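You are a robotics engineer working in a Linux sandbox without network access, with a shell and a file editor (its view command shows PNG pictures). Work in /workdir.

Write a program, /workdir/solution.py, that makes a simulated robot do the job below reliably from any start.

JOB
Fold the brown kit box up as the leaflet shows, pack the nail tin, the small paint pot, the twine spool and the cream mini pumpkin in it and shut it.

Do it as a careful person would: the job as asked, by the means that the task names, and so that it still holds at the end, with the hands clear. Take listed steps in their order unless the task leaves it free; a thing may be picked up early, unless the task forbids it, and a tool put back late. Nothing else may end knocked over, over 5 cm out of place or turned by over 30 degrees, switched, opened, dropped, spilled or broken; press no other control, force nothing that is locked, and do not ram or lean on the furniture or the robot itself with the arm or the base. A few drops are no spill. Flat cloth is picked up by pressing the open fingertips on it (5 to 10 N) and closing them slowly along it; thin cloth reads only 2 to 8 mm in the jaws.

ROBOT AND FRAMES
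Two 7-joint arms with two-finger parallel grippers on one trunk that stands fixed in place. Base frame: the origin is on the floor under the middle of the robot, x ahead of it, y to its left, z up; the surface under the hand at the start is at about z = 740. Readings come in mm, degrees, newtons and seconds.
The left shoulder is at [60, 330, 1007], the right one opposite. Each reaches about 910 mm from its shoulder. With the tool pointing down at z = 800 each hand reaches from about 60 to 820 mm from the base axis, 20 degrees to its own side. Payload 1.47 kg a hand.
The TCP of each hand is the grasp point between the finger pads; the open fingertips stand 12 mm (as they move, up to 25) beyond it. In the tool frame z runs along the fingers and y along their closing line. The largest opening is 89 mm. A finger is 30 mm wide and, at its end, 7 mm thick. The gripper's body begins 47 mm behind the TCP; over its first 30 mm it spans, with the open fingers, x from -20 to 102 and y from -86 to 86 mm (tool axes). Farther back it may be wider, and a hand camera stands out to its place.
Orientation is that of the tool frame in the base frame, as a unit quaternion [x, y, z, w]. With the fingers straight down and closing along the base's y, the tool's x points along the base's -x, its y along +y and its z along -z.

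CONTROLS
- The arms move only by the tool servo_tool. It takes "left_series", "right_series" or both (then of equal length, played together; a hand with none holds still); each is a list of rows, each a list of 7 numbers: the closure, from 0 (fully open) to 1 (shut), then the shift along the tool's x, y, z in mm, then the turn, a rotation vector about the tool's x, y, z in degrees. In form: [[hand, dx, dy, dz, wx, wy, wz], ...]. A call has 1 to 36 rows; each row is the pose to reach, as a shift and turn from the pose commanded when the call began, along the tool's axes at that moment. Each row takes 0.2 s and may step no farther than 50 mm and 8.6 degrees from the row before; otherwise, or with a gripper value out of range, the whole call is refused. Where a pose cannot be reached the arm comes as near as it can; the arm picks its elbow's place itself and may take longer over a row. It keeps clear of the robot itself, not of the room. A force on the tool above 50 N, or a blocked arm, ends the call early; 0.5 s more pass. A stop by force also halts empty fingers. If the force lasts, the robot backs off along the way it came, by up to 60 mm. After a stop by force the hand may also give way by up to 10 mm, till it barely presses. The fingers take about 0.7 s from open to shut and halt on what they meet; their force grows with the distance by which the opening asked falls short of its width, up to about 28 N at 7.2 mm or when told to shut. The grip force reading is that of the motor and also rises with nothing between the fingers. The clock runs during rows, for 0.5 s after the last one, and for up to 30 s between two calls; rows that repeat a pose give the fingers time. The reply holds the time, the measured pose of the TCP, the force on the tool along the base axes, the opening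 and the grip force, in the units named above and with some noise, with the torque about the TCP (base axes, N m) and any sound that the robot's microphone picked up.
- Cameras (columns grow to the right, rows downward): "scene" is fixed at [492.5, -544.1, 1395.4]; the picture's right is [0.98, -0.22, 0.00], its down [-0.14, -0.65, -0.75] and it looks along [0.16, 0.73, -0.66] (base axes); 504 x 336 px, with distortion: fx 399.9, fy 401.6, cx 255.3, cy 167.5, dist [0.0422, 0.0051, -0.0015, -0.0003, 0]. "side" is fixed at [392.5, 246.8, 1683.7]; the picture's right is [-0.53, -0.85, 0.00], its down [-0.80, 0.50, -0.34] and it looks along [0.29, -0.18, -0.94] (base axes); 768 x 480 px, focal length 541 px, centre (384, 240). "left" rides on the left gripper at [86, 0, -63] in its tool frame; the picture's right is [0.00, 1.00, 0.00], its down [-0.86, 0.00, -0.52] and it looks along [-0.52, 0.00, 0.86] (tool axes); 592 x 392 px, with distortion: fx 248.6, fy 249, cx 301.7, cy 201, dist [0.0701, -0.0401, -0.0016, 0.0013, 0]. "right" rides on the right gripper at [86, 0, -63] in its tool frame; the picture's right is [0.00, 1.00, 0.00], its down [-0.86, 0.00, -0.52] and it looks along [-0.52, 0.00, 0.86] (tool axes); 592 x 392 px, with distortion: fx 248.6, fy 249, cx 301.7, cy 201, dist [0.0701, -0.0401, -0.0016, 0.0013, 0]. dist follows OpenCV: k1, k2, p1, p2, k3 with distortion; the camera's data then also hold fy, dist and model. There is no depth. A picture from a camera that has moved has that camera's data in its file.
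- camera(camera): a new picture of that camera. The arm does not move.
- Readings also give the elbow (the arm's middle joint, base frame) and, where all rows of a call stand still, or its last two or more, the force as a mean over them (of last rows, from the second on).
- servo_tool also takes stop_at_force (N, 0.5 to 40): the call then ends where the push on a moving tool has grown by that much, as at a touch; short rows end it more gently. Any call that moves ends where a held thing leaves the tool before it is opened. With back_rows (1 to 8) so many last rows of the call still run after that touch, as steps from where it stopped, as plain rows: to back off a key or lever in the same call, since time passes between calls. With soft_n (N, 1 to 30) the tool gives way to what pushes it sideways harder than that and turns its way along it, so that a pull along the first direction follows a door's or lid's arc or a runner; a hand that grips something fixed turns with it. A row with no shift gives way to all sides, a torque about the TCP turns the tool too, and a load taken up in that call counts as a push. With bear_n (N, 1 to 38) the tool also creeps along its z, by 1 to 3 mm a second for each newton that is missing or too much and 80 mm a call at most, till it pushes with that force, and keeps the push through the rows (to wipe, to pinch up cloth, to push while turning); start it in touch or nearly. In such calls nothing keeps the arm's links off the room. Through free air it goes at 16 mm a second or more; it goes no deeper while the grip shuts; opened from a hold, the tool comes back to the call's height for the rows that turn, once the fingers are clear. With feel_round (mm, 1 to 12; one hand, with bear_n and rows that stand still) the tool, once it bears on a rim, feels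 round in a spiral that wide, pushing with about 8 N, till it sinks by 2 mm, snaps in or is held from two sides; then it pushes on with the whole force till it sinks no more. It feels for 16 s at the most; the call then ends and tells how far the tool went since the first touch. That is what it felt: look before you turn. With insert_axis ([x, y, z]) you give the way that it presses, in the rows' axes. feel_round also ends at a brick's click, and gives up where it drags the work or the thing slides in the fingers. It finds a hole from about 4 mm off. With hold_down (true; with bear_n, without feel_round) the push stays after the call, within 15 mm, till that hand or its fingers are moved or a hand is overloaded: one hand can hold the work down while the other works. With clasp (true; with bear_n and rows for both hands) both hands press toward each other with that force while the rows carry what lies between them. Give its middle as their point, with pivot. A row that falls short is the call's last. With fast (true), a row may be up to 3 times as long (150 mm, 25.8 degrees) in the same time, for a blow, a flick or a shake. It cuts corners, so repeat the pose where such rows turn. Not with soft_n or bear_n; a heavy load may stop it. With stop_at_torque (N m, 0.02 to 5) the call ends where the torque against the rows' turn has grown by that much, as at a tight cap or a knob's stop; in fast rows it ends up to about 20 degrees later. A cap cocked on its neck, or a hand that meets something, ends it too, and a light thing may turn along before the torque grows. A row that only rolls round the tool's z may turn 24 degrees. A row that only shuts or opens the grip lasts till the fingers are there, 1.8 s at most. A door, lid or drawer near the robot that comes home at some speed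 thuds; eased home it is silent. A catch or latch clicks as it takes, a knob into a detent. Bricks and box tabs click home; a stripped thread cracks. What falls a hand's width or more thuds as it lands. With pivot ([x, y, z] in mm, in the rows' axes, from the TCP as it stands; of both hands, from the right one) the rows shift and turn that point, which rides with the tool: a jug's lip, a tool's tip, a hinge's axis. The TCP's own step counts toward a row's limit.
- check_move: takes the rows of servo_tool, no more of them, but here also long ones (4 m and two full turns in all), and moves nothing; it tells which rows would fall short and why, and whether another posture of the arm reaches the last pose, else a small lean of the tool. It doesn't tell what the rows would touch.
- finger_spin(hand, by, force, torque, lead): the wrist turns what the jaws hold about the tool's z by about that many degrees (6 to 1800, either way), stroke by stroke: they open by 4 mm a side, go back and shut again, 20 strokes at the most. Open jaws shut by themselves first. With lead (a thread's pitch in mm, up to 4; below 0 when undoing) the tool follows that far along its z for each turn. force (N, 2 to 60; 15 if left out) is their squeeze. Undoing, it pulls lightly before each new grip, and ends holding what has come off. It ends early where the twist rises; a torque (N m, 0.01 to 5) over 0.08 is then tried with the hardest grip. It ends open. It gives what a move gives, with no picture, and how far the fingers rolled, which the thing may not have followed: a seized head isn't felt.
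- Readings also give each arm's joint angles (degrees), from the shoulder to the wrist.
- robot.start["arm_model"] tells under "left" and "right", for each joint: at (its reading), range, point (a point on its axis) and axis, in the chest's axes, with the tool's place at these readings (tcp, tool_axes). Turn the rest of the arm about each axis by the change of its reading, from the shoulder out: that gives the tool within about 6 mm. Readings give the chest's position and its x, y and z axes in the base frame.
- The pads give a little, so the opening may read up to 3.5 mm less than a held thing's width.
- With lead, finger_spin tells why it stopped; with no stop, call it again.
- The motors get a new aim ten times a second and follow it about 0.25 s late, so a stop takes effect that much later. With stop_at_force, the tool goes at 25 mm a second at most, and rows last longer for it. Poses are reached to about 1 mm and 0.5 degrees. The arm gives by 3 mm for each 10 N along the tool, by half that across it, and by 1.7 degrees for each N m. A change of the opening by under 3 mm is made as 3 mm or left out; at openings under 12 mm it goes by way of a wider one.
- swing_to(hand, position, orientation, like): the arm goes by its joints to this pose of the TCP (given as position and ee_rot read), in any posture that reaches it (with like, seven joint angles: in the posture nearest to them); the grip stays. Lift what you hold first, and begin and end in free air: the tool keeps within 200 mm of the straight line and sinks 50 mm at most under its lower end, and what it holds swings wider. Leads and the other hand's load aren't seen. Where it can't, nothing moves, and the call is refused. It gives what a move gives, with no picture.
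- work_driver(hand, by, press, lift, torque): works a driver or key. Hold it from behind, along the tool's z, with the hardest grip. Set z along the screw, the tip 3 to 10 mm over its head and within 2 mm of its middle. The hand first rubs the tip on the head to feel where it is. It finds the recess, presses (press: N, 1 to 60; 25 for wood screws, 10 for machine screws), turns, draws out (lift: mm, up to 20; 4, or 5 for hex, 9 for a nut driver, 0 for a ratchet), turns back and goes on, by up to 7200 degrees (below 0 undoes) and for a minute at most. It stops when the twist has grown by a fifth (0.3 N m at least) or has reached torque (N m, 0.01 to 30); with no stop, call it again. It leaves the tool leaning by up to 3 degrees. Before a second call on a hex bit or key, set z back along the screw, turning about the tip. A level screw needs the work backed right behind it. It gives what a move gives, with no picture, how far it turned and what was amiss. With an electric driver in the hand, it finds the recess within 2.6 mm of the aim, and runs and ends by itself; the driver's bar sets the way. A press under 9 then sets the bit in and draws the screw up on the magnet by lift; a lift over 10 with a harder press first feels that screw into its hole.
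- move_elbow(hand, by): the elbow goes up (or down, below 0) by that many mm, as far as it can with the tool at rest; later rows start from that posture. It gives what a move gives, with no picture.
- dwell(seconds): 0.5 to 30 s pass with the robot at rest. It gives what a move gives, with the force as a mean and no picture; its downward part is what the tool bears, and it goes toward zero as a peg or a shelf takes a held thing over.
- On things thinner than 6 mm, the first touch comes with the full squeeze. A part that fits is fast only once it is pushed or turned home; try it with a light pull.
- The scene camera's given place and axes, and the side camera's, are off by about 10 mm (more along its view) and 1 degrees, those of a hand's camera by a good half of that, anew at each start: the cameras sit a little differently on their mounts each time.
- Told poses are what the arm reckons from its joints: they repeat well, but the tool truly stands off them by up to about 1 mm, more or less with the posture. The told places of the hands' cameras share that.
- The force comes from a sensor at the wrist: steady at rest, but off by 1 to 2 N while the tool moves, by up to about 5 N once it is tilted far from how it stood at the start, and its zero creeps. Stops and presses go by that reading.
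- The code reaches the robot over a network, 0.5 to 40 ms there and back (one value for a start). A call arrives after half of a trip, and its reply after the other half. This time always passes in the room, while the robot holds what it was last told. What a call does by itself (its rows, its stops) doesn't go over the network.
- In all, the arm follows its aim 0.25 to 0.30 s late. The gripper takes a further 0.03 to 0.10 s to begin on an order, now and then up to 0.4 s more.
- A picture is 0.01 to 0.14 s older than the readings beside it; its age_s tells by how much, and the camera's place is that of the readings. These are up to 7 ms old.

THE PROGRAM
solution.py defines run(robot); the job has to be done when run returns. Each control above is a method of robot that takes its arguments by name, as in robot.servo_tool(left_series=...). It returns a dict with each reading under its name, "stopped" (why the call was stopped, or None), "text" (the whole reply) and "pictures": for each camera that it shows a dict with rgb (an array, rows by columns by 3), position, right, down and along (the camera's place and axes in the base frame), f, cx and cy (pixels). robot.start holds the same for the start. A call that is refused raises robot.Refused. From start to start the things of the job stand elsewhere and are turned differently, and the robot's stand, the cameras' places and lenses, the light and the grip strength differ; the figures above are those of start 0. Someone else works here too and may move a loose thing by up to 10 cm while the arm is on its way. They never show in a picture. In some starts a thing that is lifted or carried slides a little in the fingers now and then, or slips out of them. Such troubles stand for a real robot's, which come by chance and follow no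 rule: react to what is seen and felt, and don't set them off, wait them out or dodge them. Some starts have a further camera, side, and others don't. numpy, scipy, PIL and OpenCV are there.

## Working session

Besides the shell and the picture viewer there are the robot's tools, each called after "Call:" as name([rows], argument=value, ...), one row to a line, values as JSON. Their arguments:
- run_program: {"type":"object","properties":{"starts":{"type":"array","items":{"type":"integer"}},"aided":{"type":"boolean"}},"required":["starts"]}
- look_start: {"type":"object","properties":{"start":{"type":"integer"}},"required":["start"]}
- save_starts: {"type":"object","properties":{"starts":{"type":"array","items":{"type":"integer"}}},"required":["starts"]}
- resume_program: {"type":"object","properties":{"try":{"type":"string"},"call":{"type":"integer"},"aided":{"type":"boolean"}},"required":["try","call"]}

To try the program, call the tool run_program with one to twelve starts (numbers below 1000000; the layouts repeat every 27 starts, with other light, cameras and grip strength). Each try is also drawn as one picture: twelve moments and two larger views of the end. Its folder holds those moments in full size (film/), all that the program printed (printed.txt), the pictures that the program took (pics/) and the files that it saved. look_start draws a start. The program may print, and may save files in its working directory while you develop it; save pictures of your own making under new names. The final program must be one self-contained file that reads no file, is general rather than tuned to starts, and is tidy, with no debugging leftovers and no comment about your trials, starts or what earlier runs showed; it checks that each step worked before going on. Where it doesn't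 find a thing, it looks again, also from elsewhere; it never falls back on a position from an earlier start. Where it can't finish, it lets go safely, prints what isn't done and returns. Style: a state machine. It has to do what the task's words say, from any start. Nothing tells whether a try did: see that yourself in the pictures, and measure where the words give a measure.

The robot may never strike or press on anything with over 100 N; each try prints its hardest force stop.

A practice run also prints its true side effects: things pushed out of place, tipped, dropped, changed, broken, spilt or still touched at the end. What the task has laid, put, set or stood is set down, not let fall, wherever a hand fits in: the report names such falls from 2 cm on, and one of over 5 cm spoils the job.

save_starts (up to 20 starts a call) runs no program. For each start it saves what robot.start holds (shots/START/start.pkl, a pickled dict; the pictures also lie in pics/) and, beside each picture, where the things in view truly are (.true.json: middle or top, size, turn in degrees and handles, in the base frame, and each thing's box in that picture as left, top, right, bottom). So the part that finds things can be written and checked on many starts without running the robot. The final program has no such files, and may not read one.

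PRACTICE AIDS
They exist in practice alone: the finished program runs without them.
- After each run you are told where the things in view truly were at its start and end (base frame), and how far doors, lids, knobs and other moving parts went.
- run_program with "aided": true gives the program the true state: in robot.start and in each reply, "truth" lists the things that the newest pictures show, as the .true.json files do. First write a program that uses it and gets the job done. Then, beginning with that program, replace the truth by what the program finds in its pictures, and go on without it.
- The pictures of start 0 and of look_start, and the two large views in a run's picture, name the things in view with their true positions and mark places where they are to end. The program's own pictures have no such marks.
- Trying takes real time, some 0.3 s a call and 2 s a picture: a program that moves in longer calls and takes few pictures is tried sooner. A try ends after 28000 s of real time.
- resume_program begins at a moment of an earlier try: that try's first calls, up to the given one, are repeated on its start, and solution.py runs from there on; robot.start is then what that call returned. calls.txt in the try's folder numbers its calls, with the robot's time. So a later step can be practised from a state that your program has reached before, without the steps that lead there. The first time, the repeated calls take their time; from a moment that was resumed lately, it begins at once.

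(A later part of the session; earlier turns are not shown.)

```bash
cd /workdir; ls; ls dev; wc -l dev/*.py; cat dev/mk.sh; cat dev/a_base.py
```

```text
dev
pics
runs
shots
solution.py
start0
a_base.py
b_eyes.py
c_job.py
kin.py
lg.sh
lib0.py
mk.sh
off.py
old_c_job.txt
state.py
tools.py
v.py
z_dev.py
  225 dev/a_base.py
  281 dev/b_eyes.py
  520 dev/c_job.py
   23 dev/kin.py
  113 dev/lib0.py
   23 dev/off.py
    8 dev/state.py
   19 dev/tools.py
    8 dev/v.py
   89 dev/z_dev.py
 1309 total
#!/bin/bash
# usage: dev/mk.sh < test run
cd /workdir; cat dev/a_base.py $(ls dev/b_*.py 2>/dev/null) dev/c_job.py dev/z_dev.py > solution.py; cat >> solution.py; python3 -c "import ast;ast.parse(open('/workdir/solution.py').read())"
import re

import cv2
import numpy as np
from scipy.optimize import least_squares
from scipy.spatial.transform import Rotation

TABLE = 740.0
HANDS = ("left", "right")
U, V, Z = np.eye(3)
OPEN, WRIST, REACH = 88.9, 247.0, 690.0
SHOULDERS = {"left": np.array([60.0, 330.0]), "right": np.array([60.0, -330.0])}


class Trouble(Exception):
    """A step did not work."""


# ---------------------------------------------------------------- geometry

def sind(degrees):
    return np.sin(np.radians(degrees))


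def cosd(degrees):
    return np.cos(np.radians(degrees))


def unit(vector):
    vector = np.asarray(vector, float)
    return vector / np.linalg.norm(vector)


def turn(axis, degrees):
    return Rotation.from_rotvec(unit(axis) * np.radians(degrees)).as_matrix()


def leaning(toward, degrees):
    """The fingers' direction when the hand's top leans toward a level direction."""
    return -Z * cosd(degrees) - unit(toward) * sind(degrees)


def steps(first, last, most):
    return np.linspace(first, last, int(np.ceil(abs(last - first) / most)) + 1)


def fingertip(width):
    """How far the fingertips stand beyond the TCP at this opening."""
    return np.sqrt(55.0 ** 2 - (width / 2 - 9) ** 2) - 29.9


class Pose:
    """A TCP pose in the base frame, with the jaws' opening."""

    def __init__(self, position, axes, width):
        self.position, self.axes, self.width = np.array(position, float), np.array(axes, float), width

    def shifted(self, by):
        return Pose(self.position + by, self.axes, self.width)

    def opened(self, width):
        return Pose(self.position, self.axes, width)

    def height(self):
        """How high the fingertips are over the table."""
        return self.position[2] + self.axes[2, 2] * fingertip(self.width) - TABLE

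    def spin(self, other):
        return Rotation.from_matrix(self.axes.T @ other.axes).as_rotvec(degrees=True)

    def toward(self, other, part):
        return Pose(self.position + part * (other.position - self.position),
                    self.axes @ Rotation.from_rotvec(part * self.spin(other), degrees=True).as_matrix(),
                    self.width + part * (other.width - self.width))

    def longest_step(self, goal, done, pace):
        """The share of the way to a goal that the next row may cover."""
        distance, rise = np.linalg.norm(goal.position - self.position), goal.height() - self.height()
        if rise < distance / 2:
            pace = min(pace, np.interp(self.height() + done * rise, [75, 130], [13, 45]))
        return 1 / max(distance / pace, np.linalg.norm(self.spin(goal)) / 7.5, 1)


class Frame:
    """Axes on the table. For the box: u across it, v toward its lid, z up. It may be mirrored."""

    def __init__(self, x, y, heading, mirror=1):
        self.origin, self.heading, self.mirror = np.array([x, y, TABLE]), heading, mirror
        self.axes = turn(Z, heading) @ np.diag([1.0, mirror, 1.0])

    def to_base(self, points):
        return self.origin + np.asarray(points, float) @ self.axes.T

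    def moved(self, by, heading=0.0):
        return Frame(*self.to_base(by)[:2], self.heading + heading, self.mirror)

    def from_base(self, points):
        return (np.asarray(points, float) - self.origin) @ self.axes

    def pose(self, point, along, camera, width=0.0, finger=None):
        """Puts the fingertips' middle at a point, or the pad's end of the finger on the side `finger`."""
        z = unit(self.axes @ along)
        x = self.axes @ camera
        x = unit(x - z * (x @ z))
        y = np.cross(z, x)
        position = self.to_base(point) - z * fingertip(width)
        if finger is not None:
            position -= y * np.sign(y @ (self.axes @ finger)) * width / 2
        return Pose(position, np.column_stack([x, y, z]), width)


# ---------------------------------------------------------------- the arms

class Arms:
    """Moves the hands through poses and keeps the newest readings."""

    def __init__(self, robot):
        self.robot, self.reading = robot, robot.start
        self.aim = {hand: self.measured(hand) for hand in HANDS}
        self.carrying, self.clicks = False, 0

    def measured(self, hand):
        axes = Rotation.from_quat(self.reading[hand + "_ee_rot"]).as_matrix()
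        return Pose(self.reading[hand + "_position"], axes, self.width(hand))

    def width(self, hand):
        return float(np.clip(self.reading[hand + "_gripper_width"], 0, OPEN))

    def force(self, hand):
        return np.array(self.reading[hand + "_force"], float)

    def _rows(self, paths, pace):
        """Splits paths of equal length into rows that go in step. Near the table the hands go gently."""
        rows = {hand: [] for hand in paths}
        last = {hand: self.aim[hand] for hand in paths}
        for goals in zip(*paths.values()):
            goals, done = dict(zip(paths, goals)), 0.0
            parts = []
            while done < 1 - 1e-6:
                done += min(last[hand].longest_step(goal, done, pace) for hand, goal in goals.items())
                parts.append(done)
            for hand, goal in goals.items():
                rows[hand] += [last[hand].toward(goal, part / done) for part in parts]
            last = goals
        return rows

    def _row(self, hand, pose):
        start = self.aim[hand]
        closure = np.clip(1 - pose.width / OPEN, 0, 1)
        return [float(value) for value in (closure, *((pose.position - start.position) @ start.axes), *start.spin(pose))]

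    def move_both(self, paths, pace=45.0, **options):
        """Plays the paths; `pace` is the longest step of a row. Tells why it stopped, or None."""
        rows = self._rows(paths, pace)
        while any(rows.values()):
            series = {hand: [self._row(hand, pose) for pose in poses[:36]] for hand, poses in rows.items()}
            spun = np.max([np.linalg.norm(np.array(part)[:, 4:], axis=1) for part in series.values()], axis=0)
            count = int(np.argmax(spun > 90)) if spun.max() > 90 else len(spun)
            self.reading = self.robot.servo_tool(
                **{hand + "_series": part[:count] for hand, part in series.items()}, **options)
            self.clicks += sum(line.count("click") for line in self.reading["text"].splitlines() if "heard" in line)
            stopped, before = self.reading["stopped"], dict(self.aim)
            if not stopped:
                self.aim.update({hand: poses[count - 1] for hand, poses in rows.items()})
                if any(float(miss) > 10 for miss in re.findall(r"short by ([\d.]+) mm", self.reading["text"])):
                    self.aim.update({hand: self.measured(hand).opened(self.aim[hand].width) for hand in rows})
                    raise Trouble("a pose is out of reach")
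                rows = {hand: poses[count:] for hand, poses in rows.items()}
                continue
            for hand in rows if "as was asked" in stopped else HANDS:
                self.aim[hand] = self.measured(hand).opened(self.aim[hand].width)
            if "as was asked" in stopped:
                return stopped
            if "left the tool" not in stopped or self.carrying:
                raise Trouble(stopped)
            row = int(re.search(r"row (\d+)", stopped).group(1)) - 1
            left = len(next(iter(rows.values()))) - row
            rows = self._rows({hand: rows[hand][row:] if hand in rows else [before[hand]] * left for hand in HANDS}, pace)
        return None

    def move(self, hand, *poses, **options):
        return self.move_both({hand: list(poses)}, **options)

    def jaws(self, hand, width):
        return self.move(hand, self.aim[hand].opened(width))

    def bear(self, hand, force):
        """Presses straight down with this force and keeps pressing while the other hand works."""
        down = (-Z @ self.aim[hand].axes).tolist()
        self.move(hand, *[self.aim[hand]] * 7, bear_n=force, insert_axis=down, hold_down=True)

    def ease(self, hand):
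        """Ends such a press."""
        self.move(hand, self.aim[hand].shifted(12 * Z), self.aim[hand].shifted(40 * Z))
        self.aim[hand] = self.measured(hand).opened(self.aim[hand].width)

    def wait(self, seconds):
        self.reading = self.robot.dwell(seconds=seconds)

    def posture(self, hand, pose):
        """Joint angles of a relaxed, elbow-up posture for a pose."""
        side = 1 if hand == "left" else -1
        wrist = pose.position - WRIST * pose.axes[:, 2]
        ahead, inward = wrist[0] - 60, 330 - side * wrist[1]
        bearing = np.degrees(np.arctan2(inward, ahead))
        camera = np.degrees(np.arctan2(-side * pose.axes[1, 0], pose.axes[0, 0]))
        reach = np.hypot(ahead, inward)
        shoulder = np.interp(reach, [300, 600, 700], [-8, 38, 60])
        elbow = np.interp(reach, [300, 600, 700], [163, 95, 55])
        return [bearing, shoulder, 0.0, elbow, 0.0, 180 - shoulder - elbow, (bearing - camera + 180) % 360 - 180]

    def twisted(self, hand):
        """Whether the wrist has flipped over on its way."""
        joints = self.reading[hand + "_joint angles"]
        return abs(joints[4]) > 95 or joints[5] < 0

    def swing(self, hand, pose):
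        orientation = Rotation.from_matrix(pose.axes).as_quat()
        try:
            self.reading = self.robot.swing_to(hand=hand, position=pose.position.tolist(), orientation=orientation.tolist(),
                                               like=[float(angle) for angle in self.posture(hand, pose)])
        except self.robot.Refused:
            self.move(hand, pose.opened(self.aim[hand].width))
        else:
            self.aim[hand] = self.measured(hand).opened(self.aim[hand].width)
```

```bash
cd /workdir; cat dev/b_eyes.py
```

```text
# ---------------------------------------------------------------- the box's shape

SIDE_HINGE, END_HINGE, EAR_HINGE, CARD, WALL = 86.5, 81.5, 78.3, 3.0, 48.0


def both_halves(half):
    return half + [(-u, v) for u, v in half[::-1]]


def cut_blank():
    """The flat blank's panels: name -> (parent, a point on the crease, the way out from it, outline)."""
    panels = {
        "bottom": (None, (0, 0), (0, 1), both_halves([(86.5, -81.5), (86.5, 81.5)])),
        "front wall": ("bottom", (0, -81.5), (0, -1), both_halves([(87, -81.5), (87, -129.5)])),
        "wall top": ("front wall", (0, -129.5), (0, -1), both_halves([(87, -129.5), (87, -136.2)])),
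        "inner wall": ("wall top", (0, -136.2), (0, -1), both_halves(
            [(83.5, -136.2), (80.5, -182), (64, -182), (62, -185), (32, -185), (30, -182)])),
        "back wall": ("bottom", (0, 81.5), (0, 1), both_halves([(85, 81.5), (85, 129.7)])),
        "lid": ("back wall", (0, 129.7), (0, 1), both_halves([(82, 129.7), (82, 282.8)])),
        "flap": ("lid", (0, 282.8), (0, 1), both_halves([(75.5, 282.8), (65.5, 323)])),
    }
    for name, sign in (("near", -1), ("far", 1)):
        def sided(outline):
            return [(sign * u, v) for u, v in outline]

        panels[name + " side"] = ("bottom", (sign * 86.5, 0), (sign, 0),
                                  sided([(86.5, -78.3), (135, -78.3), (135, 78.3), (86.5, 78.3)]))
        for end, out, tip in (("front", -1, 138.3), ("back", 1, 133)):
            ear = [(89.5, 78.3), (132, 78.3), (132, tip - 16), (122, tip), (93, tip), (89.5, tip - 4)]
            panels[f"{name} {end} ear"] = (name + " side", (0, out * 78.3), (0, out),
                                           sided([(u, out * v) for u, v in ear]))
        panels[name + " wing"] = ("lid", (sign * 82, 0), (sign, 0), sided(
            [(82, 137), (92, 141), (101, 147), (111, 162), (122, 181), (122, 263), (82, 276)]))
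    return panels


PANELS = cut_blank()


def rim_points(outline, spacing=5.0):
    """Points along an outline, halfway through the card, and the outline's direction at each."""
    points, directions = [], []
    corners = np.column_stack([outline, np.full(len(outline), CARD / 2)])
    for first, last in zip(corners, np.roll(corners, -1, axis=0)):
        count = max(int(np.linalg.norm(last - first) / spacing), 1)
        for part in (np.arange(count) + 0.5) / count:
            points.append(first + part * (last - first))
            directions.append(unit(last - first))
    return np.array(points), np.array(directions)


RIMS = {name: rim_points(panel[3]) for name, panel in PANELS.items()}


def fold_up(frame, angles):
    """Where the panels are at these angles: name -> (matrix, shift), from the flat blank to the base frame."""
    placed = {None: (frame.axes, frame.origin)}
    for name, (parent, crease, out, _) in PANELS.items():
        matrix, shift = placed[parent]
        fold, pivot = turn((out[1], -out[0], 0), angles.get(name, 0)), np.array([*crease, CARD / 2])
        placed[name] = (matrix @ fold, shift + matrix @ (pivot - fold @ pivot))
    del placed[None]
    return placed


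# ---------------------------------------------------------------- pictures

class View:
    """A picture, where it was taken from, and how its camera sits wrong on its mount."""

    def __init__(self, camera, picture, error, balance):
        self.camera, self.error = camera, error
        self.position = np.array(picture["position"], float)
        self.axes = np.column_stack([picture[axis] for axis in ("right", "down", "along")])
        self.focal = np.array([picture["f"], picture.get("fy", picture["f"])])
        self.centre = np.array([picture["cx"], picture["cy"]])
        self.distortion = np.array(picture.get("dist", np.zeros(5)), float)
        self.rgb = cv2.GaussianBlur(picture["rgb"].astype(np.float32), (0, 0), 0.7) * np.float32(balance)

    def place(self, error=None):
        error = self.error if error is None else error
        return self.position + self.axes @ error[:3], self.axes @ Rotation.from_rotvec(error[3:], degrees=True).as_matrix()

    def project(self, points, error=None):
        position, axes = self.place(error)
        local = (np.asarray(points, float) - position) @ axes
        x, y = np.moveaxis(np.clip(local[..., :2] / np.maximum(local[..., 2:], 1), -1.7, 1.7), -1, 0)
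        k1, k2, p1, p2, k3 = self.distortion
        r = np.minimum(x * x + y * y, 2.4)
        gain = 1 + r * (k1 + r * (k2 + r * k3))
        bent = [x * gain + 2 * p1 * x * y + p2 * (r + 2 * x * x), y * gain + p1 * (r + 2 * y * y) + 2 * p2 * x * y]
        return np.stack(bent, axis=-1) * self.focal + self.centre

    def on_level(self, pixels, height):
        """The points at this height over the table that these pixels show."""
        position, axes = self.place()
        flat = cv2.undistortPoints(((pixels - self.centre) / self.focal).reshape(-1, 1, 2), np.eye(3), self.distortion)
        rays = np.column_stack([flat.reshape(-1, 2), np.ones(len(pixels))]) @ axes.T
        return position + rays * (TABLE + height - position[2]) / np.minimum(rays[:, 2:], -0.01)

    def shows(self, pixels, margin=3):
        return np.all((pixels > margin) & (pixels < np.array(self.rgb.shape[1::-1]) - 1 - margin), axis=-1)

    def colours(self, pixels):
        return cv2.remap(self.rgb, pixels.astype(np.float32), None, cv2.INTER_LINEAR)

    def silhouette(self, placed):
        mask = np.zeros(self.rgb.shape[:2], np.uint8)
        for name, (matrix, shift) in placed.items():
            for face in (-CARD / 2, CARD / 2):
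                pixels = self.project((RIMS[name][0] + face * Z) @ matrix.T + shift)
                cv2.fillPoly(mask, [np.round(8 * pixels).astype(np.int32)], 1, shift=3)
        return mask


def greenness(rgb):
    return (rgb[..., 1] - rgb[..., 0]) / (rgb[..., 1] + 10)


def warmth(rgb):
    return (rgb[..., 0] - rgb[..., 2]) / (rgb[..., 1] + 10)


def is_table(rgb):
    return (greenness(rgb) > 0.05) & (rgb[..., 1] > 45) & (warmth(rgb) < 0.14)


def is_card(rgb):
    return (warmth(rgb) > 0.17) & (greenness(rgb) < 0.05) & (rgb[..., 0] > 70)


def table_grid(step, height=0.0, near=330, far=1000, right=-520, left=640):
    x, y = np.meshgrid(np.arange(near, far, step), np.arange(right, left, step), indexing="ij")
    return np.stack([x, y, np.full(x.shape, TABLE + height)], axis=-1).astype(float)


class Eyes:
    """Takes pictures and fits the box's model to them."""

    def __init__(self, robot):
        self.robot = robot
        self.cameras = list(robot.start["pictures"])
        self.errors = {camera: np.zeros(6) for camera in self.cameras}
        self.balance = {}
        self.edge = None

    def view(self, camera, picture=None):
        picture = picture or self.robot.camera(camera=camera)["pictures"][camera]
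        if camera not in self.balance:
            raw = View(camera, picture, self.errors[camera], 1)
            pixels = raw.project(table_grid(12, 0, 460, 860, -230, 370))
            rgb = raw.colours(pixels)[raw.shows(pixels)]
            rgb = rgb[(rgb[:, 1] > 60) & (rgb[:, 1] < 245) & (rgb[:, 1] > 1.03 * rgb[:, 2])]
            if len(rgb) < 150:
                return raw
            table = np.median(rgb[greenness(rgb) > np.percentile(greenness(rgb), 80) - 0.03], axis=0)
            self.balance[camera] = np.array([0.89, 1, 0.87]) * table[1] / table
        return View(camera, picture, self.errors[camera], self.balance[camera])

    def rough_blank(self, views, step=4):
        """Slides the blank's shape over a map of the table. The result is good to a centimetre or two."""
        grid = table_grid(step, CARD, 150, 1050, -600, 750)
        green, card, count = np.zeros((3, *grid.shape[:2]), np.float32)
        for view in views:
            pixels = view.project(grid)
            rgb = view.colours(pixels)
            green, card = green + is_table(rgb), card + is_card(rgb)
        evidence = (card - green) / np.maximum(card + green, 1)
        evidence[grid[..., 0] < 400] = 0
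        best, half = (-np.inf,), 280 // step
        for heading in range(-60, 61, 4):
            for mirror in (1, -1):
                frame = Frame(0, 0, heading, mirror)
                shape = np.zeros((2 * half + 1,) * 2, np.uint8)
                for points, _ in RIMS.values():
                    cv2.fillPoly(shape, [np.round(frame.to_base(points - 69 * V)[:, 1::-1] / step + half).astype(np.int32)], 1)
                ring = cv2.dilate(shape, np.ones((11, 11), np.uint8)) - shape
                weights = np.float32(shape / shape.sum() - ring / ring.sum())
                score = cv2.filter2D(evidence, -1, weights, borderType=cv2.BORDER_CONSTANT)
                peak = np.unravel_index(score.argmax(), score.shape)
                if score[peak] > best[0]:
                    best = (score[peak], Frame(*(grid[peak] - 69 * frame.axes[:, 1])[:2], heading, mirror))
        return best[1] if best[0] > 0.7 else None

    def outline(self, view, placed, reach):
        """Looks for the card's outline near where the model puts it, up to `reach` mm away.

        Gives a list of (panel, points on the flat blank, outward normals, pixels found, mm per pixel), and how
        many points were looked for on each panel.
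        """
        mask, matches, sought = view.silhouette(placed), [], {}
        for name, (matrix, shift) in placed.items():
            flat, directions = RIMS[name]
            points = flat @ matrix.T + shift
            pixels = view.project(points)
            along = view.project(points + directions @ matrix.T) - pixels
            normals = along[:, ::-1] * [1, -1] / (np.linalg.norm(along, axis=1, keepdims=True) + 1e-9)
            scale = (points - view.position) @ view.axes[:, 2] / view.focal[0]

            def covered(distance):
                spots = pixels + normals * (distance * (1.5 + 2.5 / scale))[:, None]
                return cv2.remap(mask, spots[None].astype(np.float32), None, cv2.INTER_NEAREST)[0] > 0

            ahead, behind = covered(1), covered(-1)
            keep = (ahead != behind) & ~np.where(ahead, covered(-2.2), covered(2.2)) & view.shows(pixels, 6) & (scale > 0.2)
            normals = normals * np.where(ahead, -1, 1)[:, None]
            face = np.sign(np.sum((view.project(points + matrix[:, 2]) - pixels) * normals, axis=1))
            flat = flat + CARD / 2 * face[:, None] * Z
            flat, normals, scale = flat[keep], normals[keep], scale[keep]
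            if not keep.any():
                continue
            pixels = view.project(flat @ matrix.T + shift)
            span = int(2 * max(reach / np.median(scale), 2.5)) + 5
            offsets = np.arange(-span, span + 1) / 2
            rgb = view.colours(pixels[:, None] + offsets[:, None] * normals[:, None])
            over_floor = view.on_level(pixels + 3 * normals, 0)[:, :1] < (self.edge.origin[0] if self.edge else 0)
            tan = rgb[..., 0] - rgb[..., 2] + 0.5 * over_floor * rgb[..., 0]
            drop = tan[:, :-4] - tan[:, 4:]
            valid = is_card(rgb[:, :-8]) & (rgb[:, 8:, 1] > 45) & (over_floor | is_table(rgb[:, 8:]))
            merit = drop[:, 2:-2] * valid * np.exp(-(offsets[4:-4] / span * 2) ** 2 / 2)
            rows, peak = np.arange(len(flat)), merit.argmax(axis=1) + 2
            before, at, after = (drop[rows, peak + shift] for shift in (-1, 0, 1))
            found = offsets[peak + 2] + np.clip((before - after) / np.minimum(before - 2 * at + after, -1e-3), -1, 1) / 4
            good = merit.max(axis=1) > 12
            sought[name] = len(flat)
            matches.append((name, flat[good], normals[good], (pixels + found[:, None] * normals)[good], scale[good]))
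        return matches, sought

    def fit(self, views, frame, angles, creases=(), calibrate=(), reaches=(14, 7, 4)):
        """Moves the box, the named creases and the named cameras' mounts till the model's outline meets the pictures.

        Gives the frame, the angles, and for each view the share of the outline that was met.
        """
        def unpack(x):
            moved = Frame(*(frame.origin[:2] + x[:2]), frame.heading + x[2], frame.mirror)
            folded = {**angles, **{name: angles.get(name, 0) + by for name, by in zip(creases, x[3:])}}
            return moved, folded, dict(zip(calibrate, x[3 + len(creases):].reshape(-1, 6)))

        def misses(x):
            moved, folded, errors = unpack(x)
            placed, gaps = fold_up(moved, folded), []
            for view, (matches, _) in zip(views, outlines):
                points = [flat @ placed[name][0].T + placed[name][1] for name, flat, *_ in matches]
                normals, pixels = (np.concatenate([match[k] for match in matches] + [np.zeros((0, 2))]) for k in (2, 3))
                seen = view.project(np.concatenate(points + [np.zeros((0, 3))]), errors.get(view.camera))
                gaps.append(np.sum((seen - pixels) * normals, axis=1))
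            return gaps

        x = np.concatenate([np.zeros(3 + len(creases)), *[self.errors[camera] for camera in calibrate]])
        slack = np.array([60, 60, 20] + [40] * len(creases) + [6, 6, 8, 0.7, 0.7, 0.7] * len(calibrate))
        for reach in reaches:
            outlines = [self.outline(view, fold_up(*unpack(x)[:2]), reach) for view in views]
            x = least_squares(lambda x: np.concatenate([*misses(x), x / slack]), x, loss="cauchy",
                              f_scale=max(reach / 6, 0.7), x_scale=slack, max_nfev=12, diff_step=None).x
            for camera, error in unpack(x)[2].items():
                self.errors[camera][:] = error
        met = [np.sum(np.abs(gaps) < 1.3) / max(sum(sought.values()), 1) for gaps, (_, sought) in zip(misses(x), outlines)]
        return *unpack(x)[:2], met

    def find_edge(self, views):
        """The table's near edge, as a frame on it with its first axis pointing in over the table."""
        points = []
        for view in views:
            grid = table_grid(1, 0, 340, 500, -220, 380)[:, ::6]
            pixels = view.project(grid)
            rgb, shown = view.colours(pixels), view.shows(pixels)
            green = cv2.blur(greenness(rgb), (1, 3))
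            rise = (green[6:] - green[:-6]) * (is_table(rgb[6:]) & ~is_card(rgb[:-6]) | is_table(rgb[6:]) & (rgb[:-6, :, 1] < 0.85 * rgb[6:, :, 1]))
            rise *= shown[6:] & shown[:-6] & (rgb[:-6, :, 1] > 45)
            for column in np.flatnonzero(rise.max(axis=0) > 0.08):
                peak = rise[:, column].argmax()
                near = slice(max(peak - 4, 0), peak + 5)
                weights = np.maximum(rise[near, column] - rise[peak, column] / 2, 0)
                points.append(np.average(grid[3:-3][near, column, :2], axis=0, weights=weights))
        if len(points) < 30:
            return None
        x, y = np.array(points).T
        start = x[np.argmax((np.abs(x - x[:, None]) < 4).sum(axis=1))]
        at, slope = least_squares(lambda line: line[0] + line[1] * y - x, [start, 0], loss="cauchy").x
        return Frame(at, 0, -np.degrees(np.arctan(slope)))
```

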